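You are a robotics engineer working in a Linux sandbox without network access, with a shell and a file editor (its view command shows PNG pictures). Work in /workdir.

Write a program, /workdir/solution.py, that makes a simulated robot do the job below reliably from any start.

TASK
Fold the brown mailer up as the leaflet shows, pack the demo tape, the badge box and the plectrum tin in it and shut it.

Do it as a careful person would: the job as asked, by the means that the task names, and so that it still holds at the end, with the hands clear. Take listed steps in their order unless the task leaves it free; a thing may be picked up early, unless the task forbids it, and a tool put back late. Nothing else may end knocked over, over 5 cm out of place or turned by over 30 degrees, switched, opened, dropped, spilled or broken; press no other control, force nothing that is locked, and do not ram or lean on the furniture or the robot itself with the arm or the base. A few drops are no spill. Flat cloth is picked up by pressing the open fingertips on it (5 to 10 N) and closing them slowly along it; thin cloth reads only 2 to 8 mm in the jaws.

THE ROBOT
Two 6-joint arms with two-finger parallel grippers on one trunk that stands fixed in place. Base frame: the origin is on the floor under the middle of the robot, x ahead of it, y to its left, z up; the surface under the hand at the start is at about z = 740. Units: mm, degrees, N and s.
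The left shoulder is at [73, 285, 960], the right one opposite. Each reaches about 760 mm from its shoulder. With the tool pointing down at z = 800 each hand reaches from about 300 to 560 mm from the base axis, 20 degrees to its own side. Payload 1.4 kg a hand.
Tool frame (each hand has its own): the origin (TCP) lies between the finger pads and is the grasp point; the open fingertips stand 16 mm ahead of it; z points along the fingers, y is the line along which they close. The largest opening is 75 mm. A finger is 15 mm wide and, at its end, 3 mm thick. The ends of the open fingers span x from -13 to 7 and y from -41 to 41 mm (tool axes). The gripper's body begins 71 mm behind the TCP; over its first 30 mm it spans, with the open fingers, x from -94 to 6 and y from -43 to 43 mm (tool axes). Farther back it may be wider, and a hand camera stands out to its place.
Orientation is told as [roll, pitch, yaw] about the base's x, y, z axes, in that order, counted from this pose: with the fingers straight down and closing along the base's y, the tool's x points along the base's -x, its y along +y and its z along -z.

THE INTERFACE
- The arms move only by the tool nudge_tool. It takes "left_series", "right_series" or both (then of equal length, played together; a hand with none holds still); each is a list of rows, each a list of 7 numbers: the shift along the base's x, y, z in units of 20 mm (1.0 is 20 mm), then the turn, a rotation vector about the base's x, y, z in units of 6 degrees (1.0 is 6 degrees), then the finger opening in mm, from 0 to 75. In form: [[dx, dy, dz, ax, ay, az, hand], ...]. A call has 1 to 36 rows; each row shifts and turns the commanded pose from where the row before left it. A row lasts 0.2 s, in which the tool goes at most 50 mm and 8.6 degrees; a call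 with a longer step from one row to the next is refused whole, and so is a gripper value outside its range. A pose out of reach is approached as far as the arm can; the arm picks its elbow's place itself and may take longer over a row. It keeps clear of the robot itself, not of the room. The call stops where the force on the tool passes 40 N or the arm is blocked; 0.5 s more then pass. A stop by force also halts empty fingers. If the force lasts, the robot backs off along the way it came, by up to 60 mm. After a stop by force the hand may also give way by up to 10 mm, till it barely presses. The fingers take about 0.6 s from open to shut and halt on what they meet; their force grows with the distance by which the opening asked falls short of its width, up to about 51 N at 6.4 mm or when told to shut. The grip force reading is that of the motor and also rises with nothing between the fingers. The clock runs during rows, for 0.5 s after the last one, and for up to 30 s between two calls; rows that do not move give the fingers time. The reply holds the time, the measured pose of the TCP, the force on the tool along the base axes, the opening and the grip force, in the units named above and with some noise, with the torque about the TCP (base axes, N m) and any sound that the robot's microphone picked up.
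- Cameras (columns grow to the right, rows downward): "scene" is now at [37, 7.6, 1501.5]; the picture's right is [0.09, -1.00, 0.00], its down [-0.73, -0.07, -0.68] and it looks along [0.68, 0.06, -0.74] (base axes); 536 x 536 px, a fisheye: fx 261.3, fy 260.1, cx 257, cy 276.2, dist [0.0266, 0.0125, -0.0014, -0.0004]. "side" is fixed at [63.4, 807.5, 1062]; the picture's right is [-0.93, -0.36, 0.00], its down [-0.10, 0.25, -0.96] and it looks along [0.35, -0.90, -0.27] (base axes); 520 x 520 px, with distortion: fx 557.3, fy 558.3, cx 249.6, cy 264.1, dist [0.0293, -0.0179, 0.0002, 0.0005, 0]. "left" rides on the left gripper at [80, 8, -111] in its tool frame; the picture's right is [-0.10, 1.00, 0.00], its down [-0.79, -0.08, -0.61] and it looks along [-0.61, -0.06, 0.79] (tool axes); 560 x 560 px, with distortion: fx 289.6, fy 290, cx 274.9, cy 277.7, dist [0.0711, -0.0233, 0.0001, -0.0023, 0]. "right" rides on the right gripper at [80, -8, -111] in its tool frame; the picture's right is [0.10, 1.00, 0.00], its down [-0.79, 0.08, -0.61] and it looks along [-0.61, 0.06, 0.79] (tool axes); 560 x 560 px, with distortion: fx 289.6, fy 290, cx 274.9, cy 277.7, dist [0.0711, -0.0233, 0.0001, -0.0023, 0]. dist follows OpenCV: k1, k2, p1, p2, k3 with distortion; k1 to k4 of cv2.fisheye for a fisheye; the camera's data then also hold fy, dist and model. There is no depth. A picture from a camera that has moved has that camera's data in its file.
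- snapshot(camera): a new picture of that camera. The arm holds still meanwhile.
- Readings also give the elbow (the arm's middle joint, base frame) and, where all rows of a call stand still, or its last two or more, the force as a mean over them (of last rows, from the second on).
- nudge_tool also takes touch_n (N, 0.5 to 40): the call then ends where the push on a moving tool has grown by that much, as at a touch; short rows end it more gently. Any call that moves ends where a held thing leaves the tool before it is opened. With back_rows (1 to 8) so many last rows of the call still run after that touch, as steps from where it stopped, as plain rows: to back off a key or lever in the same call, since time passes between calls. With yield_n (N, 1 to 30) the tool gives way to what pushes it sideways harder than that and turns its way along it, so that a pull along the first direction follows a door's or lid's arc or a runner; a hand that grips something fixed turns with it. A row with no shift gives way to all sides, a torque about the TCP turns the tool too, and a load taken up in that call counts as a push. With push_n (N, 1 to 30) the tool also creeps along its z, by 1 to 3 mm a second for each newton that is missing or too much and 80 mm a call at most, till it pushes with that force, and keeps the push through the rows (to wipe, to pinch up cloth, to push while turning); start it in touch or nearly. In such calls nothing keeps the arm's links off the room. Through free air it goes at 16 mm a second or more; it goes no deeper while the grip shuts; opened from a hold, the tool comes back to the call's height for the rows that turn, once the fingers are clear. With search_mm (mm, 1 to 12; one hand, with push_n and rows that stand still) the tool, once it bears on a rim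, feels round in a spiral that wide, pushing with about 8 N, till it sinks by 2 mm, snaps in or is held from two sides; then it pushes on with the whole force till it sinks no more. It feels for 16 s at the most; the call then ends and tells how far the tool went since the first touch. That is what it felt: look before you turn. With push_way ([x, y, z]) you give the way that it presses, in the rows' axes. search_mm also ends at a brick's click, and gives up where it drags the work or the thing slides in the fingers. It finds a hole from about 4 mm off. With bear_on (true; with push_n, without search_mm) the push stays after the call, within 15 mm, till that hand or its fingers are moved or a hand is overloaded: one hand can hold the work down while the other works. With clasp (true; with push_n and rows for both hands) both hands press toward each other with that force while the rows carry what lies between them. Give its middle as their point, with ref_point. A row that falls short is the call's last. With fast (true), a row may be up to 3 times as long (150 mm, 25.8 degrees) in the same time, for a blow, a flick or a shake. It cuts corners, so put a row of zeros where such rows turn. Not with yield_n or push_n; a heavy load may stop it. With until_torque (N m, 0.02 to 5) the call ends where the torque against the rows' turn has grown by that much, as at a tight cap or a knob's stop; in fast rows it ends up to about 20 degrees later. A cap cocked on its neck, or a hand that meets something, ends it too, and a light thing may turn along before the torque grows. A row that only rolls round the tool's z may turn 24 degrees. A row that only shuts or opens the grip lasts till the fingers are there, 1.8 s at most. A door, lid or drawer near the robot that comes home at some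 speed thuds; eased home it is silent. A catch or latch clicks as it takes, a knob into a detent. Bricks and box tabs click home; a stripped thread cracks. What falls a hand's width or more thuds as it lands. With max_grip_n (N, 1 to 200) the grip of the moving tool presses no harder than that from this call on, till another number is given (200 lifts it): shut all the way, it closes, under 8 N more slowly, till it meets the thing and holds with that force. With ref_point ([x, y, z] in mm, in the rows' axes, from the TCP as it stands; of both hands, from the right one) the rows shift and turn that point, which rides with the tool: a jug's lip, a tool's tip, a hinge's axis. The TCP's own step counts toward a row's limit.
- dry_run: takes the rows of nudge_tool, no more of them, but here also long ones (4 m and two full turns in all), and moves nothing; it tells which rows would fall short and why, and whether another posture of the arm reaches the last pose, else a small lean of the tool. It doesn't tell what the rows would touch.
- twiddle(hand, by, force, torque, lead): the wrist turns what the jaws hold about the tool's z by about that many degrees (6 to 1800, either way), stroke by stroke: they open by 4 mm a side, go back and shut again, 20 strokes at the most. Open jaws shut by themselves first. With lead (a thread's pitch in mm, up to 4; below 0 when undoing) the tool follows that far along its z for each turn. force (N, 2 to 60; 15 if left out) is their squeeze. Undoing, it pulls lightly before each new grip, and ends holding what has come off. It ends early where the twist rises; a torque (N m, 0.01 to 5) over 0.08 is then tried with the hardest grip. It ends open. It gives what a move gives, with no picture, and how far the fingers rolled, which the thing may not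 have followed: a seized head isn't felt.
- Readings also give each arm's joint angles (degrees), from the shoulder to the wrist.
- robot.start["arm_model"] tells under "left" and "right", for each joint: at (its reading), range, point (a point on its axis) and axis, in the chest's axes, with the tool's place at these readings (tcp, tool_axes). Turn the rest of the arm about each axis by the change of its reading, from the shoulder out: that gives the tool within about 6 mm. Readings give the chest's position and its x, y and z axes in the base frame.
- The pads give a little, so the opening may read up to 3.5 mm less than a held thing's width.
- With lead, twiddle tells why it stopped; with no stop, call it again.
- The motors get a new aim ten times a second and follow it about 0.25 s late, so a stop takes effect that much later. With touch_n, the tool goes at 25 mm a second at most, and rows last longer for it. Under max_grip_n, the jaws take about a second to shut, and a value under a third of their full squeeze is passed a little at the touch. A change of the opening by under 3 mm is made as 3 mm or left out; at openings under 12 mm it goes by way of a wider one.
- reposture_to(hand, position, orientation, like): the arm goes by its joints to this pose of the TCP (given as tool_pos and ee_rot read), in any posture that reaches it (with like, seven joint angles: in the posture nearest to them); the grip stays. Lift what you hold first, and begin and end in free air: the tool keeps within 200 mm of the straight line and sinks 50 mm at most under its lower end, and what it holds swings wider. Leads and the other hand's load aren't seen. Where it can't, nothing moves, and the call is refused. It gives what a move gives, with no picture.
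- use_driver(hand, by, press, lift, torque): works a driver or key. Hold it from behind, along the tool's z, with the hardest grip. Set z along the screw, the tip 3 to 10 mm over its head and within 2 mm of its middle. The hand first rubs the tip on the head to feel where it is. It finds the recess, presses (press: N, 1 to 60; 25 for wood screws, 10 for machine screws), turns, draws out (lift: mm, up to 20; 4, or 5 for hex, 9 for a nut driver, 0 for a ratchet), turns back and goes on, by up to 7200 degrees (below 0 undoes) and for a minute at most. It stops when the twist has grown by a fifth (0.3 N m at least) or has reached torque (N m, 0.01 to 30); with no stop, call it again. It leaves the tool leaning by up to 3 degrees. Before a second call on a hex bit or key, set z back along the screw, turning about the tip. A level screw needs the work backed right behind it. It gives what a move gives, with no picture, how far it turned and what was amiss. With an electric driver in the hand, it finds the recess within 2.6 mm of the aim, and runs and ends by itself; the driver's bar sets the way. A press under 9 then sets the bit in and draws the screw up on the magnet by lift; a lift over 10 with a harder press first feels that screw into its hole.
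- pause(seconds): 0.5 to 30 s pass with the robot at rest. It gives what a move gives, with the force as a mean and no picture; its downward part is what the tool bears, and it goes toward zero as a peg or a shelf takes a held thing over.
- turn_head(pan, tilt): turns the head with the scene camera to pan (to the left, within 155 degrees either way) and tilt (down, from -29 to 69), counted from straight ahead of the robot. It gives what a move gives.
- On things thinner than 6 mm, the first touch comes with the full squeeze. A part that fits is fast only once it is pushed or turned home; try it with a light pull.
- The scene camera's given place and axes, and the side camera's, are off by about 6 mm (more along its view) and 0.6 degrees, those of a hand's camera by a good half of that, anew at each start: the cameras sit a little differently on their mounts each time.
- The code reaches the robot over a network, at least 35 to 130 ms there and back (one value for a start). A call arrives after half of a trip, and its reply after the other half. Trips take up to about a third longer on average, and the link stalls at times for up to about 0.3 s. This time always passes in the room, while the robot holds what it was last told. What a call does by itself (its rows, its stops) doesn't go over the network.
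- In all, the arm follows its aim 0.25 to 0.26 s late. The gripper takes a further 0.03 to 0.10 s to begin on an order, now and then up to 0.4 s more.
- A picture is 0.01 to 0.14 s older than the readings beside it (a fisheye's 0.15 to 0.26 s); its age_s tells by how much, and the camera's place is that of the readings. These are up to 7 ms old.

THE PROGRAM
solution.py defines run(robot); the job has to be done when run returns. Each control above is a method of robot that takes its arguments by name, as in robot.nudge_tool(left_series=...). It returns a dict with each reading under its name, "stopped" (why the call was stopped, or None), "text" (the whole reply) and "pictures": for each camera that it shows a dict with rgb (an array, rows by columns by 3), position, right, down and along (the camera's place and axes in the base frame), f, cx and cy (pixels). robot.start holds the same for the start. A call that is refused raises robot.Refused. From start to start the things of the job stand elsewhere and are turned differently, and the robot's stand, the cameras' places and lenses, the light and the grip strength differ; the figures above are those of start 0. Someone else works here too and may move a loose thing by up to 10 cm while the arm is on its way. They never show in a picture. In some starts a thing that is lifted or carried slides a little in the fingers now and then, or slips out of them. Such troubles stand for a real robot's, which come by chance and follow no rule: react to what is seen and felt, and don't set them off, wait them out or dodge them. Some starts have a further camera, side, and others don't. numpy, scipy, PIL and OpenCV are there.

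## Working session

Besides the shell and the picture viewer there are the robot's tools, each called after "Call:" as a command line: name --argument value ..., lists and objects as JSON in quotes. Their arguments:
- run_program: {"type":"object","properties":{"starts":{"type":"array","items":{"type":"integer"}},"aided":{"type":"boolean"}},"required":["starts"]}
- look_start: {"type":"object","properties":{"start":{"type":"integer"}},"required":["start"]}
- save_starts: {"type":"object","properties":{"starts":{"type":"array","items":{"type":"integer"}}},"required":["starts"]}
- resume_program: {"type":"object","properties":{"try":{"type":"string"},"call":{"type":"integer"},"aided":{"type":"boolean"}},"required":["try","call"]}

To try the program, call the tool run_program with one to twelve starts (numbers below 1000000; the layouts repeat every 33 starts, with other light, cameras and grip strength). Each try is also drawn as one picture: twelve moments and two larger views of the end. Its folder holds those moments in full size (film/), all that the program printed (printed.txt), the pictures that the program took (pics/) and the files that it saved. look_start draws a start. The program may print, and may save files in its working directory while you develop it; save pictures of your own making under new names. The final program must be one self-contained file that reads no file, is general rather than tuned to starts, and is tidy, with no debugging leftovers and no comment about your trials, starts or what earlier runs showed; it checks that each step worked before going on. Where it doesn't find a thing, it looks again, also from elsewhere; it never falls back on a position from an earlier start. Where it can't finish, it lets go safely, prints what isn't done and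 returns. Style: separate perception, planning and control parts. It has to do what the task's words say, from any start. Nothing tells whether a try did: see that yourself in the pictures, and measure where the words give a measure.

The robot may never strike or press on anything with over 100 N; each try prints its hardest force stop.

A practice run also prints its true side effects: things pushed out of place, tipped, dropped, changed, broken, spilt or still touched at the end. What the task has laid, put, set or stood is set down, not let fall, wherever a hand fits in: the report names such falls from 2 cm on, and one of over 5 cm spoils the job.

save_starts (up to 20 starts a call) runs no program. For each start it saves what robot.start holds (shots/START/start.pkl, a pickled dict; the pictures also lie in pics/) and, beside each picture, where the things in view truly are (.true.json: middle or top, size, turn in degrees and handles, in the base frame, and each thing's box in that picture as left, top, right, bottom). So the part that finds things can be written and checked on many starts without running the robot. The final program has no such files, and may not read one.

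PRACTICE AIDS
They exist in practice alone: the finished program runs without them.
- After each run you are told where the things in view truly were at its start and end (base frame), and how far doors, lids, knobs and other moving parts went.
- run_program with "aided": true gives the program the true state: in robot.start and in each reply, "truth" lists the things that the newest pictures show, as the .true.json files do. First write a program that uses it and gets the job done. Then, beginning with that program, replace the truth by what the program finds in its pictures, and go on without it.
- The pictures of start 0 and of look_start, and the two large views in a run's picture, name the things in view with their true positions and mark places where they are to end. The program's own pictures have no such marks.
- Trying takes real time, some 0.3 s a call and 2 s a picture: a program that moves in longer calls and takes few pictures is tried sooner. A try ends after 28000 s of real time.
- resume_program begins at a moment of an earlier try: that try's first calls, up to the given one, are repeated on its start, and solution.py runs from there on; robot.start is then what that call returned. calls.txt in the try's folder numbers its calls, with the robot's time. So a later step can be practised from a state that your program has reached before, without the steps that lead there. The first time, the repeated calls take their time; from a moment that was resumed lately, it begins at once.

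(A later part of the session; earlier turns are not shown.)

Call:
run_program --starts '[31,0,13,4]' --aided true

```text
start 31: the program ran to its end; ended at 176 s after 109 calls; force stops 0; side effects: none; picture: runs/070_start31/film.png
truly, at the start (base frame, mm): brown mailer middle [425.0, -23.0, 741.0], turned -86.0 degrees; demo tape middle [535.0, 317.0, 775.0], turned -55.0 degrees; brown mailer inside top [429.0, -23.0, 743.0], turned -86.0 degrees; badge box middle [358.0, -341.0, 749.0], turned 90.0 degrees; plectrum tin middle [563.0, -209.0, 748.0], turned 96.0 degrees; brown mailer left front ear middle [326.0, 82.0, 741.0], turned to -0.0 degrees (shut 90.0, open 0.0); brown mailer left outer wall middle [416.0, 104.0, 741.0], turned to -0.0 degrees (shut 90.0, open 0.0); brown mailer left wall top middle [413.0, 144.0, 741.0], turned to 0.0 degrees (shut 90.0, open 0.0); brown mailer front wall middle [333.0, -30.0, 741.0], turned to -0.0 degrees (shut 90.0, open 0.0); brown mailer left inner wall middle [410.0, 183.0, 741.0], turned to 0.0 degrees (shut 90.0, open 0.0); brown mailer right front ear middle [342.0, -142.0, 741.0], turned to -0.0 degrees (shut 90.0, open 0.0); brown mailer right inner wall middle [441.0, -229.0, 741.0], turned to 0.0 degrees (shut 90.0, open 0.0); brown mailer right wall top middle [438.0, -190.0, 741.0], turned to 0.0 degrees (shut 90.0, open 0.0); brown mailer right outer wall middle [435.0, -150.0, 741.0], turned to -0.0 degrees (shut 90.0, open 0.0); brown mailer left back ear middle [508.0, 96.0, 741.0], turned to 0.0 degrees (shut 90.0, open 0.0); brown mailer back wall middle [518.0, -16.0, 741.0], turned to -0.0 degrees (shut 90.0, open 0.0)
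truly, at the end (base frame, mm): brown mailer middle [425.0, -23.0, 741.0], turned -86.0 degrees; demo tape middle [535.0, 317.0, 775.0], turned -55.0 degrees; brown mailer inside top [429.0, -23.0, 743.0], turned -86.0 degrees; badge box middle [371.0, -470.0, 749.0], turned 180.0 degrees; plectrum tin middle [563.0, -209.0, 748.0], turned 96.0 degrees; brown mailer right inner wall middle [441.0, -229.0, 741.0], turned to 0.0 degrees (shut 90.0, open 0.0); brown mailer left inner wall middle [410.0, 183.0, 741.0], turned to 0.0 degrees (shut 90.0, open 0.0); brown mailer right wall top middle [438.0, -190.0, 741.0], turned to 0.0 degrees (shut 90.0, open 0.0)
truly, parts that move: brown mailer left front ear turns from 90 (shut) to 0 (open) degrees: -0 at the start, -0 to -0 on the way, -0 at the end; brown mailer left outer wall turns from 90 (shut) to 0 (open) degrees: -0 at the start, -0 to -0 on the way, -0 at the end; brown mailer left wall top turns from 90 (shut) to 0 (open) degrees: 0 at the start, 0 to 0 on the way, 0 at the end; brown mailer front wall turns from 90 (shut) to 0 (open) degrees: -0 at the start, -0 to -0 on the way, -0 at the end; brown mailer left inner wall turns from 90 (shut) to 0 (open) degrees: 0 at the start, 0 to 0 on the way, 0 at the end; brown mailer right front ear turns from 90 (shut) to 0 (open) degrees: -0 at the start, -0 to -0 on the way, -0 at the end; brown mailer right inner wall turns from 90 (shut) to 0 (open) degrees: 0 at the start, 0 to 0 on the way, 0 at the end; brown mailer right wall top turns from 90 (shut) to 0 (open) degrees: 0 at the start, 0 to 0 on the way, 0 at the end

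start 0: the program ran to its end; ended at 198 s after 117 calls; force stops 0; side effects: none; picture: runs/070_start0/film.png
truly, at the start (base frame, mm): brown mailer middle [351.0, -104.0, 741.0], turned -109.0 degrees; demo tape middle [315.0, 322.0, 775.0], turned -53.0 degrees; brown mailer inside top [354.0, -105.0, 743.0], turned -109.0 degrees; badge box middle [414.0, -403.0, 749.0], turned -108.0 degrees; plectrum tin middle [431.0, -503.0, 748.0], turned -37.0 degrees; brown mailer left front ear middle [300.0, 32.0, 741.0], turned to -0.0 degrees (shut 90.0, open 0.0); brown mailer front wall middle [263.0, -74.0, 741.0], turned to 0.0 degrees (shut 90.0, open 0.0); brown mailer left outer wall middle [392.0, 17.0, 741.0], turned to -0.0 degrees (shut 90.0, open 0.0); brown mailer left wall top middle [405.0, 54.0, 741.0], turned to 0.0 degrees (shut 90.0, open 0.0); brown mailer right inner wall middle [284.0, -299.0, 741.0], turned to 0.0 degrees (shut 90.0, open 0.0); brown mailer right wall top middle [296.0, -262.0, 741.0], turned to 0.0 degrees (shut 90.0, open 0.0); brown mailer left inner wall middle [417.0, 92.0, 741.0], turned to 0.0 degrees (shut 90.0, open 0.0); brown mailer right outer wall middle [309.0, -224.0, 741.0], turned to -0.0 degrees (shut 90.0, open 0.0); brown mailer right front ear middle [227.0, -181.0, 741.0], turned to -0.0 degrees (shut 90.0, open 0.0); brown mailer right back ear middle [401.0, -240.0, 741.0], turned to 0.0 degrees (shut 90.0, open 0.0); brown mailer left back ear middle [474.0, -27.0, 741.0], turned to 0.0 degrees (shut 90.0, open 0.0)
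truly, at the end (base frame, mm): brown mailer middle [351.0, -104.0, 741.0], turned -109.0 degrees; demo tape middle [315.0, 322.0, 775.0], turned -53.0 degrees; brown mailer inside top [354.0, -105.0, 743.0], turned -109.0 degrees; badge box middle [329.0, -467.0, 749.0], turned 0.0 degrees; plectrum tin middle [431.0, -503.0, 748.0], turned -37.0 degrees; brown mailer right inner wall middle [284.0, -299.0, 741.0], turned to 0.0 degrees (shut 90.0, open 0.0); brown mailer right wall top middle [296.0, -262.0, 741.0], turned to 0.0 degrees (shut 90.0, open 0.0); brown mailer right outer wall middle [309.0, -224.0, 741.0], turned to -0.0 degrees (shut 90.0, open 0.0); brown mailer right back ear middle [401.0, -240.0, 741.0], turned to 0.0 degrees (shut 90.0, open 0.0); brown mailer right lid wing middle [490.0, -264.0, 741.0], turned to 0.0 degrees (shut 90.0, open 0.0); brown mailer right front ear middle [227.0, -181.0, 741.0], turned to -0.0 degrees (shut 90.0, open 0.0)
truly, parts that move: brown mailer left front ear turns from 90 (shut) to 0 (open) degrees: -0 at the start, -0 to -0 on the way, -0 at the end; brown mailer front wall turns from 90 (shut) to 0 (open) degrees: 0 at the start, 0 to 0 on the way, 0 at the end; brown mailer left outer wall turns from 90 (shut) to 0 (open) degrees: -0 at the start, -0 to -0 on the way, -0 at the end; brown mailer left wall top turns from 90 (shut) to 0 (open) degrees: 0 at the start, 0 to 0 on the way, 0 at the end; brown mailer right inner wall turns from 90 (shut) to 0 (open) degrees: 0 at the start, 0 to 0 on the way, 0 at the end; brown mailer right wall top turns from 90 (shut) to 0 (open) degrees: 0 at the start, 0 to 0 on the way, 0 at the end; brown mailer left inner wall turns from 90 (shut) to 0 (open) degrees: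 0 at the start, 0 to 0 on the way, 0 at the end; brown mailer right outer wall turns from 90 (shut) to 0 (open) degrees: -0 at the start, -0 to -0 on the way, -0 at the end

start 13: the program ran to its end; ended at 742 s after 392 calls; force stops 1, the hardest at 40 N; side effects: none; picture: runs/070_start13/film.png
truly, at the start (base frame, mm): brown mailer middle [408.0, 77.0, 741.0], turned 6.0 degrees; demo tape middle [469.0, 474.0, 775.0], turned -79.0 degrees; brown mailer inside top [408.0, 81.0, 743.0], turned 6.0 degrees; badge box middle [336.0, -187.0, 749.0], turned -54.0 degrees; plectrum tin middle [514.0, -131.0, 748.0], turned -92.0 degrees; brown mailer back wall middle [399.0, 170.0, 741.0], turned to -0.0 degrees (shut 90.0, open 0.0); brown mailer left back ear middle [287.0, 158.0, 741.0], turned to 0.0 degrees (shut 90.0, open 0.0); brown mailer lid middle [390.0, 261.0, 741.0], turned to -0.0 degrees (shut 90.0, open 0.0); brown mailer left lid wing middle [284.0, 250.0, 741.0], turned to 0.0 degrees (shut 90.0, open 0.0); brown mailer left outer wall middle [281.0, 65.0, 741.0], turned to -0.0 degrees (shut 90.0, open 0.0); brown mailer left front ear middle [305.0, -25.0, 741.0], turned to -0.0 degrees (shut 90.0, open 0.0); brown mailer right back ear middle [511.0, 179.0, 741.0], turned to 0.0 degrees (shut 90.0, open 0.0); brown mailer left wall top middle [241.0, 61.0, 741.0], turned to 0.0 degrees (shut 90.0, open 0.0); brown mailer tuck flap middle [382.0, 348.0, 741.0], turned to -0.0 degrees (shut 90.0, open 0.0); brown mailer right lid wing middle [496.0, 271.0, 741.0], turned to 0.0 degrees (shut 90.0, open 0.0); brown mailer left inner wall middle [202.0, 57.0, 741.0], turned to 0.0 degrees (shut 90.0, open 0.0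)
truly, at the end (base frame, mm): brown mailer middle [416.0, -3.0, 741.0], turned -89.0 degrees; demo tape middle [469.0, 474.0, 775.0], turned -79.0 degrees; brown mailer inside top [420.0, -3.0, 743.0], turned -89.0 degrees; badge box middle [403.0, -33.0, 752.0], turned 1.0 degrees; plectrum tin middle [526.0, -477.0, 748.0], turned -177.0 degrees; brown mailer left lid wing middle [509.0, 105.0, 853.0], turned to -1.0 degrees (shut 90.0, open 0.0); brown mailer right lid wing middle [512.0, -108.0, 853.0], turned to -1.3 degrees (shut 90.0, open 0.0); brown mailer left wall top middle [415.0, 85.0, 815.0], turned to 77.6 degrees (shut 90.0, open 0.0); brown mailer right wall top middle [417.0, -91.0, 814.0], turned to 90.4 degrees (shut 90.0, open 0.0)
truly, parts that move: brown mailer back wall turns from 90 (shut) to 0 (open) degrees: -0 at the start, -0 to 145.9 on the way, 90.4 at the end; brown mailer left back ear turns from 90 (shut) to 0 (open) degrees: 0 at the start, -21.6 to 151.6 on the way, 89.5 at the end; brown mailer lid turns from 90 (shut) to 0 (open) degrees: -0 at the start, -90.3 to 19.8 on the way, -44.9 at the end; brown mailer left lid wing turns from 90 (shut) to 0 (open) degrees: 0 at the start, -1.1 to 6.5 on the way, -1 at the end; brown mailer left outer wall turns from 90 (shut) to 0 (open) degrees: -0 at the start, -0.5 to 90.3 on the way, 89.7 at the end; brown mailer left front ear turns from 90 (shut) to 0 (open) degrees: -0 at the start, -29.9 to 151.6 on the way, 89.5 at the end; brown mailer right back ear turns from 90 (shut) to 0 (open) degrees: 0 at the start, -7.6 to 149.7 on the way, 89.5 at the end; brown mailer left wall top turns from 90 (shut) to 0 (open) degrees: 0 at the start, -0.5 to 79.2 on the way, 77.6 at the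 end

start 4: the program ran to its end; ended at 163 s after 99 calls; force stops 0; side effects: none; picture: runs/070_start4/film.png
truly, at the start (base frame, mm): brown mailer middle [448.0, -73.0, 741.0], turned 111.0 degrees; demo tape middle [440.0, 376.0, 775.0], turned -56.0 degrees; brown mailer inside top [444.0, -74.0, 743.0], turned 111.0 degrees; badge box middle [223.0, -347.0, 749.0], turned 157.0 degrees; plectrum tin middle [409.0, -310.0, 748.0], turned -97.0 degrees; brown mailer left lid wing middle [314.0, -238.0, 741.0], turned to 0.0 degrees (shut 90.0, open 0.0); brown mailer left back ear middle [402.0, -211.0, 741.0], turned to 0.0 degrees (shut 90.0, open 0.0); brown mailer lid middle [275.0, -138.0, 741.0], turned to -0.0 degrees (shut 90.0, open 0.0); brown mailer tuck flap middle [193.0, -169.0, 741.0], turned to -0.0 degrees (shut 90.0, open 0.0); brown mailer right back ear middle [322.0, 0.0, 741.0], turned to 0.0 degrees (shut 90.0, open 0.0); brown mailer right lid wing middle [238.0, -38.0, 741.0], turned to 0.0 degrees (shut 90.0, open 0.0); brown mailer back wall middle [361.0, -106.0, 741.0], turned to -0.0 degrees (shut 90.0, open 0.0); brown mailer right inner wall middle [375.0, 120.0, 741.0], turned to 0.0 degrees (shut 90.0, open 0.0); brown mailer right wall top middle [389.0, 84.0, 741.0], turned to 0.0 degrees (shut 90.0, open 0.0); brown mailer right outer wall middle [403.0, 46.0, 741.0], turned to -0.0 degrees (shut 90.0, open 0.0); brown mailer left outer wall middle [493.0, -192.0, 741.0], turned to -0.0 degrees (shut 90.0, open 0.0)
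truly, at the end (base frame, mm): brown mailer middle [448.0, -73.0, 741.0], turned 111.0 degrees; demo tape middle [441.0, 376.0, 775.0], turned -56.0 degrees; brown mailer inside top [444.0, -74.0, 743.0], turned 111.0 degrees; badge box middle [223.0, -347.0, 749.0], turned 157.0 degrees; plectrum tin middle [409.0, -310.0, 748.0], turned -97.0 degrees; brown mailer left lid wing middle [314.0, -238.0, 741.0], turned to 0.0 degrees (shut 90.0, open 0.0); brown mailer left back ear middle [402.0, -211.0, 741.0], turned to 0.0 degrees (shut 90.0, open 0.0); brown mailer left inner wall middle [521.0, -266.0, 741.0], turned to 0.0 degrees (shut 90.0, open 0.0)
truly, parts that move: brown mailer left lid wing turns from 90 (shut) to 0 (open) degrees: 0 at the start, 0 to 0 on the way, 0 at the end; brown mailer left back ear turns from 90 (shut) to 0 (open) degrees: 0 at the start, 0 to 0 on the way, 0 at the end; brown mailer lid turns from 90 (shut) to 0 (open) degrees: -0 at the start, -0 to -0 on the way, -0 at the end; brown mailer tuck flap turns from 90 (shut) to 0 (open) degrees: -0 at the start, -0 to -0 on the way, -0 at the end; brown mailer right back ear turns from 90 (shut) to 0 (open) degrees: 0 at the start, 0 to 0 on the way, 0 at the end; brown mailer right lid wing turns from 90 (shut) to 0 (open) degrees: 0 at the start, 0 to 0 on the way, 0 at the end; brown mailer back wall turns from 90 (shut) to 0 (open) degrees: -0 at the start, -0 to -0 on the way, -0 at the end; brown mailer right inner wall turns from 90 (shut) to 0 (open) degrees: 0 at the start, 0 to 0 on the way, 0 at the end
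```

```bash
cd /workdir; ls runs | tail -8; wc -l src/*.py dev/hook.py; for s in 31 0 4; do echo "=== $s"; grep -v '^ *[0-9]' runs/070_start$s/log.txt | head -40; done
```

```text
069_start21
069_start31
069_start4
069_start9
070_start0
070_start13
070_start31
070_start4
   298 src/a_geometry.py
   492 src/b_see.py
   684 src/c_plan.py
   178 src/d_control.py
   478 src/e_job.py
   114 dev/hook.py
  2244 total
=== 31
== 0 find the mailer sim 0 real 0
== 59 make room for it sim 86 real 125
Starting over: the left hand has no hold of the demo tape.
Starting over: the left hand has no hold of the demo tape.
Starting over: the left hand has no hold of the demo tape.
Starting over: the left hand has no hold of the demo tape.
GIVING UP make room for it it did not work in 4 attempts
END @=425,-23,-86 dem=535,317,775,-55 bad=371,-470,749,180 ple=563,-209,748,96 sim 176 real 219
=== 0
== 0 find the mailer sim 0 real 0
== 59 make room for it sim 86 real 123
Starting over: the right hand has no hold of the badge box.
Starting over: the left hand has no hold of the demo tape.
Starting over: the left hand has no hold of the demo tape.
Starting over: the left hand has no hold of the demo tape.
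Starting over: the left hand has no hold of the demo tape.
GIVING UP make room for it it did not work in 4 attempts
END @=351,-104,-109 dem=315,322,775,-53 bad=329,-467,749,0 ple=431,-503,748,-37 sim 198 real 237
=== 4
== 0 find the mailer sim 0 real 0
== 59 make room for it sim 90 real 129
Starting over: the left hand has no hold of the demo tape.
Starting over: the left hand has no hold of the demo tape.
Starting over: the left hand has no hold of the demo tape.
Starting over: the left hand has no hold of the demo tape.
GIVING UP make room for it it did not work in 4 attempts
END @=448,-73,111 dem=441,376,775,-56 bad=223,-347,749,157 ple=409,-310,748,-97 sim 163 real 205
```

```bash
cd /workdir; cat src/e_job.py
```

```text
# ======================================================================================
# The job: each step is tried, looked at and, if need be, tried again
# ======================================================================================


class Job:
    TRIES = 3

    def __init__(self, robot):
        self.body = Body(robot)
        self.arms = self.body.arms
        self.mailer, self.items, self.side = None, {}, 1
        self.outcomes, self.locked = [], set()

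    def steps(self):
        walls = {-1: 'left', 1: 'right'}
        return [('find the mailer', self.find_bearings),
                ('make room for it', self.make_room),
                ('fold the front wall', self.fold_front),
                ('fold the back wall', self.fold_back),
                *((f'turn the {name} ears in', partial(self.fold_ears, s)) for s, name in reversed(walls.items())),
                *((f'roll the {name} wall', partial(self.fold_side, s)) for s, name in walls.items()),
                *((f'pack the {name}', partial(self.pack, name)) for name in BERTHS),
                *((f'fold the {name} wing', partial(self.fold_wing, s)) for s, name in walls.items()),
                ('fold the tuck flap', self.fold_flap),
                ('shut the lid', self.shut)]

    # Moving about

    def play(self, hand, *phases, **options):
        for ways in phases:
            self.body.move({hand: ways}, **options)

    def room(self, hand, but=None):
        mailers = [self.mailer, *self.outcomes] if self.mailer else []
        items = [item for name, item in self.items.items() if name != but]
        return Room(mailers, items, self.arms[OTHER[hand]].balls())

    def routed(self, hand, ways):
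        """These ways, with a route through free air to the first of them."""
        return self.room(hand).route(hand, self.arms[hand].here(), ways[0]) + ways[1:]

    def visit(self, hand, ways, **options):
        self.play(hand, self.routed(hand, ways), **options)

    def pose_both(self, pose):
        self.body.move({hand: self.routed(hand, [pose(hand)]) for hand in SIDE})

    def expect_grip(self, hand, least, what):
        if self.arms[hand].width < least:
            raise Trouble(f'the {hand} hand has no hold of the {what}')

    def pinch(self, hand, way, what, opening=50):
        self.visit(hand, [way.back(60, opening=opening), way.but(step=15)])
        self.play(hand, [way.but(opening=0, rows=1)], settle=0)
        self.expect_grip(hand, 1.2, what)

    def let_go(self, hand, opening=50):
        here = self.arms[hand].here()
        self.play(hand, [here.but(rows=2), here.but(opening=opening, rows=3), here.back(60, opening=opening)], settle=0)

    def lift_off(self, hand):
        here = self.arms[hand].here()
        self.play(hand, [here.but(rows=2), here.raised(850)], settle=0)

    def back_out(self):
        """Free both hands from whatever they were at."""
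        for hand, arm in self.arms.items():
            if self.room(hand).clearance(hand, arm.here(), arm.width) > 25:
                continue
            pinching = arm.aim.opening < arm.width - 0.8
            here = arm.here().but(opening=min(arm.width + 25, 75) if pinching else arm.aim.opening)
            for out in (here.back(60), here.back(25).but(50 * UP), here.but(60 * UP)):
                with suppress(Trouble):
                    self.play(hand, [here.but(rows=4), out.but(step=12)], max_grip_n=200)
                    break

    # Looking

    def survey(self, ranges=None):
        """Stand back and read the mailer's place, and the creases in ranges, from three sides."""
        self.pose_both(watching)
        guesses = [*self.outcomes, self.mailer]
        fit = read_mailer(guesses, [self.body.view(name) for name in ('scene', *SIDE)], ranges or {})
        if fit.share < FAIR_FIT:
            self.pose_both(stowed)
            fit = read_mailer(guesses, [self.body.view('scene')], ranges or {})
        if fit.share < FAIR_FIT:
            raise Trouble('the mailer cannot be made out')
        self.mailer, self.outcomes = fit.mailer, []

    def glance(self, *hands):
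        """Check the mailer's place while the hands are at work on it."""
        fit = read_mailer([self.mailer], [self.body.view(name) for name in ('scene', *hands)], {})
        if fit.share >= GOOD_FIT:
            distance, turn = offset_from(fit.mailer, (*self.mailer.pos[:2], self.mailer.yaw))
            self.mailer = self.mailer.placed(*fit.mailer.pos[:2], fit.mailer.yaw)
            if distance > 20 or turn > 10:
                raise Trouble('the mailer has moved')

    def locate(self, name):
        """Find a thing on the table: with the head's camera, else with the hands' from several places."""
        self.pose_both(stowed)
        item = find_item(self.body.view('scene'), name)
        own = BERTHS[name].hand
        for hand, pose in ((hand, pose) for hand in (own, OTHER[own]) for pose in searching(hand)):
            if item:
                break
            self.body.move({hand: self.routed(hand, [pose]), OTHER[hand]: self.routed(OTHER[hand], [stowed(OTHER[hand])])})
            item = find_item(self.body.view(hand), name)
        if not item:
            raise Trouble(f'the {name} is not to be seen')
        self.items[name] = item

    def find_blank(self):
        self.pose_both(stowed)
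        scene = self.body.view('scene')
        rough, _ = find_mailer(scene, Mailer(400, 0, 0), range(0, 360, 4), 1000)
        fit = fit_outline(rough, [scene], [(0, 0)], (20, 6))
        return scene, fit.mailer if fit.share >= FAIR_FIT else None

    def find_bearings(self):
        """Find the flat blank, and use it as a chart to learn where the hands and the cameras truly are."""
        self.body.call('turn_head', pan=0, tilt=62)
        (scene, blank), shots = self.find_blank(), []
        for attempt in range(self.TRIES + 1):
            if blank is None:
                self.body.call('turn_head', pan=0, tilt=58 - 3 * attempt)
                scene, blank = self.find_blank()
                continue
            self.mailer = blank
            self.items = {name: item for name in SIZES if (item := find_item(scene, name))}
            for hand, arm in self.arms.items():
                for view in calibration_views(hand, blank.pos, 13, attempt):
                    self.visit(hand, [view])
                    shots.append(arm.shot(self.body.camera(hand)))
                self.visit(hand, [stowed(hand)])
            scene, blank = self.find_blank()
            if blank is None or max(offset_from(blank, (*self.mailer.pos[:2], self.mailer.yaw))) > 2:
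                shots = []
                continue
            errors, exact, count = calibrate(blank, shots)
            if count >= 6:
                break
        else:
            raise Trouble('the flat blank cannot be made out')
        head = locate_camera(scene, exact).cameras[0]
        self.mailer, self.body.head_pose = exact, (head.pos, head.R)
        for hand, arm in self.arms.items():
            self.body.tints[hand] = np.median([shot.camera.tint for shot in shots if shot.hand == hand], 0)
            arm.errors = errors[hand]
            arm.rebase()

    # Trying

    def achieve(self, done, attempt, look, tries=TRIES):
        """Make attempts, and look after each, till a thing is done."""
        for _ in range(tries):
            if done():
                return
            try:
                attempt()
            except Trouble as trouble:
                print(f'Starting over: {trouble}.')
                self.back_out()
            look()
        if not done():
            raise Trouble(f'it did not work in {tries} attempts')

    def achieve_fold(self, attempt, ranges, least, prepare):
        """Fold till the first crease in ranges rests at the least angle or more."""
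        def prepared_attempt():
            prepare()
            attempt()
        crease = next(iter(ranges))
        self.achieve(lambda: self.mailer.angles[crease] >= least, prepared_attempt, lambda: self.survey(ranges))

    def expect(self, *shapes):
        """Note the angles that the mailer may have after the stroke that now begins."""
        self.outcomes = [self.mailer.bent(angles) for angles in shapes]

    def is_at(self, station, distance, turn):
        return np.less(offset_from(self.mailer, station), (distance, turn)).all()

    # The things to pack

    def pick_up(self, name, plan_for):
        """Look at a thing from close by, take it, and return the plan that it is held for."""
        for _ in range(self.TRIES):
            plan = plan_for(self.items[name])
            if plan is None:
                raise Trouble(f'there is no way to take the {name} where it stands')
            self.visit(plan.hand, [plan.look])
            seen = find_item(self.body.view(plan.hand), name, near=plan.item.foot)
            if seen is None:
                raise Trouble(f'the {name} is not where it was')
            self.items[name] = seen
            turn = wrap(seen.yaw - plan.item.yaw, 180)
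            if np.linalg.norm(seen.foot - plan.item.foot) < 15 and abs(turn) < 15:
                break
        else:
            raise Trouble(f'the {name} keeps moving')
        plan = plan.from_place(replace(seen, yaw=plan.item.yaw + turn))
        self.play(plan.hand, plan.take, settle=2)
        self.play(plan.hand, [plan.grip.but(opening=0, rows=1)], max_grip_n=25)
        self.expect_grip(plan.hand, seen.size[1] - 6, name)
        return plan

    def carry(self, name, plan_for):
        plan = self.pick_up(name, plan_for)
        width = self.arms[plan.hand].width
        for ways in (plan.lift, plan.track, plan.lower):
            self.play(plan.hand, ways, carrying=True)
            self.expect_grip(plan.hand, width - 8, name)
        self.items[name] = plan.goal
        self.play(plan.hand, plan.leave, max_grip_n=200)
        return plan

    def park(self, name, swept):
        """Bring a thing to where it is out of the way and handy for packing."""
        def parked():
            item = self.items[name]
            return out_of_the_way(item, swept) and plan_packing(item, Mailer(*WallHold.STATION))

        def plan_for(item):
            spots = parking_spots(item, [other for other in self.items.values() if other.name != name], swept)
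            return plan_parking(item, spots, self.room(BERTHS[name].hand, but=name))

        self.achieve(parked, lambda: self.carry(name, plan_for), lambda: self.locate(name), 4)

    def make_room(self):
        self.side = 1 if abs(wrap(self.mailer.yaw)) <= 90 else -1
        for name in BERTHS:
            self.locate(name)
        path = [slid(self.mailer, flat_station(self.side), share) for share in np.linspace(0, 1, 9)]
        swept = np.vstack([mailer_points(blank) for blank in path])
        for name in sorted(BERTHS, key=lambda name: -abs(self.items[name].foot[1])):
            self.park(name, swept)
        self.survey()

    def pack(self, name):
        def packed():
            return (abs(self.mailer.local(self.items[name].foot)[:2]) < (80, 52)).all()

        def attempt():
            self.park(name, mailer_points(self.mailer))
            self.bring_box(WallHold.STATION)
            plan = self.carry(name, lambda item: plan_packing(item, self.mailer))
            self.play(plan.hand, plan.exit, settle=0)

        def look():
            self.survey()
            self.visit('right', [peering(self.mailer)])
            inside = seen_in_box(self.body.view('right'), name, self.mailer)
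            self.visit('right', [watching('right')], settle=0)
            if inside:
                self.items[name] = BERTHS[name].item(name, self.mailer)
            else:
                self.locate(name)

        self.achieve(packed, attempt, look, 4)

    # The mailer

    def bring_blank(self):
        def shove():
            stroke = Shove(self.mailer, station)
            self.body.move({hand: self.routed(hand, ways) for hand, ways in stroke.approach.items()})
            for phase in stroke.phases:
                self.body.move(phase)
            self.outcomes = [stroke.result]

        station = flat_station(self.side)
        self.achieve(lambda: self.is_at(station, 22, 8), shove, self.survey, 8)

    def bring_box(self, station, distance=12, turn=4):
        def drag():
            stroke = Drag(self.mailer, station)
            self.visit(OTHER[stroke.hand], [stowed(OTHER[stroke.hand])], settle=0)
            self.pinch(stroke.hand, stroke.grip, 'front wall')
            self.outcomes = [stroke.result]
            self.play(stroke.hand, stroke.track, settle=2)
            self.mailer = stroke.result
            self.let_go(stroke.hand)

        self.achieve(lambda: self.is_at(station, distance, turn), drag, self.survey, 6)

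    def fold_front(self):
        def attempt():
            hand, holder = HAND_AT[self.side], HAND_AT[-self.side]
            self.visit(holder, FrontFold(self.mailer, self.side).hold)
            self.glance(holder, hand)
            stroke = FrontFold(self.mailer, self.side)
            self.visit(hand, stroke.approach, settle=0)
            for _ in range(4 if self.mailer.angles['front'] < 15 else 0):
                self.play(hand, stroke.catch)
                self.play(hand, stroke.lift, settle=0)
                caught = stroke.edge_caught(self.arms[hand].finger(stroke.lift[-1].pad))
                self.play(hand, stroke.lower if caught else stroke.start_over, settle=0)
                if caught:
                    break
            self.expect({'front': 85})
            self.play(hand, *stroke.fold)
            self.body.wait(3)
            self.play(hand, stroke.leave)
            self.lift_off(holder)

        self.achieve_fold(attempt, {'front': (0, 108)}, 70, self.bring_blank)

    def fold_back(self):
        def attempt():
            hand, holder = HAND_AT[-self.side], HAND_AT[self.side]
            self.pinch(holder, BackFold(self.mailer, self.side).anchor, 'front wall')
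            self.mailer = self.mailer.placed(*BackFold.station(self.side))
            stroke = BackFold(self.mailer, self.side)
            self.body.move({holder: stroke.tip_up, hand: self.routed(hand, stroke.approach)})
            self.play(hand, stroke.scoop)
            self.play(holder, stroke.set_down, settle=0)
            self.visit(holder, stroke.hold)
            self.glance(holder)
            stroke = BackFold(self.mailer, self.side)
            self.expect({'back': 76, 'lid': -44})
            self.play(hand, stroke.take, settle=2)
            self.expect_grip(hand, 1.2, 'lid')
            self.play(hand, *stroke.fold)
            self.lift_off(holder)
            self.visit(holder, [watching(holder)], settle=0)
            self.play(hand, *stroke.overfold)
            self.body.wait(4)
            self.play(hand, stroke.ease)
            self.let_go(hand)

        self.achieve_fold(attempt, {'back': (0, 96), 'lid': (-72, 24)}, 62,
                          lambda: self.bring_box(BackFold.station(self.side), 80, 30))

    def fold_ears(self, side):
        def attempt():
            hand, holder = HAND_AT[side], HAND_AT[-side]
            self.visit(holder, EarFold(self.mailer, 'front', side).hold)
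            self.glance(hand)
            todo = [wall for wall in ('front', 'back') if self.mailer.angles[wall + ' ear', side] < 72]
            self.expect(dict.fromkeys(ranges, 89))
            for wall in todo:
                stroke = EarFold(self.mailer, wall, side)
                self.visit(hand, stroke.approach)
                self.play(hand, stroke.take, settle=2)
                self.expect_grip(hand, 1.2, wall + ' ear')
                self.play(hand, stroke.fold)
                self.body.wait(3)
                self.play(hand, stroke.ease)
                self.play(hand, stroke.leave, settle=0)
            self.lift_off(holder)

        def prepared_attempt():
            self.bring_box(box_station(370))
            attempt()

        ranges = {('front ear', side): (0, 108), ('back ear', side): (0, 108)}
        self.achieve(lambda: min(self.mailer.angles[ear] for ear in ranges) >= 72, prepared_attempt,
                     lambda: self.survey(ranges))

    def fold_side(self, side):
        def attempt():
            hand, holder = HAND_AT[side], HAND_AT[-side]
            self.bring_box(box_station(385))
            stroke = SideFold(self.mailer, side)
            self.pinch(holder, stroke.anchor, 'far side', 40)
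            self.body.move({holder: stroke.tip_up, hand: self.routed(hand, stroke.approach)})
            self.play(hand, stroke.scoop)
            self.play(holder, stroke.set_down, settle=0)
            self.mailer = self.mailer.bent({'back': 90})
            self.glance(holder)
            stroke, clicks = SideFold(self.mailer, side), self.body.clicks
            self.expect({**dict.fromkeys(ranges, 90), 'front': 88}, dict(zip(ranges, (50, 50, 65))))
            self.play(hand, *stroke.fold)
            self.play(hand, stroke.squeeze[0], settle=0)
            self.play(hand, stroke.squeeze[1], settle=2)
            self.play(hand, *stroke.push_home, max_grip_n=6)
            self.play(hand, stroke.leave, settle=0, max_grip_n=200)
            if self.body.clicks > clicks:
                self.locked.add(side)
            self.visit(hand, [watching(hand)], settle=0)
            self.let_go(holder, 35)

        ranges = {('outer', side): (0, 96), ('top', side): (0, 96), ('inner', side): (0, 120)}
        self.achieve(lambda: side in self.locked and self.mailer.angles['outer', side] > 75, attempt,
                     lambda: self.survey({**ranges, 'back': (66, 96)}))

    @contextmanager
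    def wall_held(self, side):
        hand, hold = HAND_AT[side], WallHold(self.mailer, side)
        self.visit(hand, hold.approach)
        self.play(hand, hold.take)
        self.expect_grip(hand, 5, 'side wall')
        self.mailer = hold.result
        self.play(hand, hold.hold)
        self.glance(OTHER[hand])
        yield
        self.play(hand, hold.leave, settle=0)

    def raise_lid(self, side):
        def attempt():
            with self.wall_held(-side):
                stroke = LidLift(self.mailer, side, next(tops))
                self.expect({'lid': -15})
                self.visit(HAND_AT[side], stroke.approach)
                self.play(HAND_AT[side], stroke.push)
                self.body.wait(2)
                self.play(HAND_AT[side], stroke.leave)

        tops = iter((-5, 3, 11))
        self.achieve_fold(attempt, {'lid': (-60, 18)}, -21, lambda: self.bring_box(WallHold.STATION, 25, 8))

    def fold_wing(self, side):
        def attempt():
            with self.wall_held(-side):
                stroke = WingFold(self.mailer, side)
                self.expect({('wing', side): 92})
                self.visit(HAND_AT[side], stroke.approach)
                self.play(HAND_AT[side], *stroke.fold)
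                self.body.wait(3)
                self.play(HAND_AT[side], stroke.leave)

        self.achieve_fold(attempt, {('wing', side): (-12, 108), 'lid': (-42, 30)}, 80, lambda: self.raise_lid(side))

    def fold_flap(self):
        def attempt():
            with self.wall_held(-1):
                stroke = FlapFold(self.mailer, 1)
                self.expect({'flap': 60})
                self.visit(HAND_AT[1], stroke.approach)
                self.play(HAND_AT[1], stroke.take, settle=2)
                self.expect_grip(HAND_AT[1], 1.2, 'tuck flap')
                self.play(HAND_AT[1], *stroke.fold)
                self.body.wait(2)
                self.play(HAND_AT[1], stroke.ease)
                self.let_go(HAND_AT[1], 40)

        self.achieve_fold(attempt, {'flap': (0, 96), 'lid': (-42, 30)}, 42,
                          lambda: self.bring_box(WallHold.STATION, 25, 8))

    def shut(self):
        def attempt():
            hand, holder = HAND_AT[1], HAND_AT[-1]
            self.visit(holder, Closing(self.mailer, 1).hold)
            self.glance(hand)
            stroke = Closing(self.mailer, 1)
            self.expect({'lid': 90, 'flap': 92}, {'lid': 45, 'flap': 70})
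            self.visit(hand, stroke.approach)
            self.play(hand, *stroke.swing, *stroke.tuck)
            self.body.move({hand: stroke.spread, holder: stroke.unhold})
            self.play(hand, *stroke.press, settle=2)
            self.play(hand, stroke.leave)
            self.body.wait(3)

        self.achieve_fold(attempt, {'lid': (-24, 90), 'flap': (30, 108)}, 84,
                          lambda: self.bring_box(WallHold.STATION, 15, 6))

    def stand_clear(self):
        with suppress(Trouble):
            self.back_out()
            self.pose_both(stowed)


def run(robot):
    job = Job(robot)
    steps = job.steps()
    try:
        while steps:
            steps[0][1]()
            steps.pop(0)
    except Trouble as trouble:
        print(f'Giving up: {trouble}. Not done:', '; '.join(name for name, _ in steps) + '.')
    else:
        print('The mailer is folded, packed and shut.')
    job.stand_clear()
```

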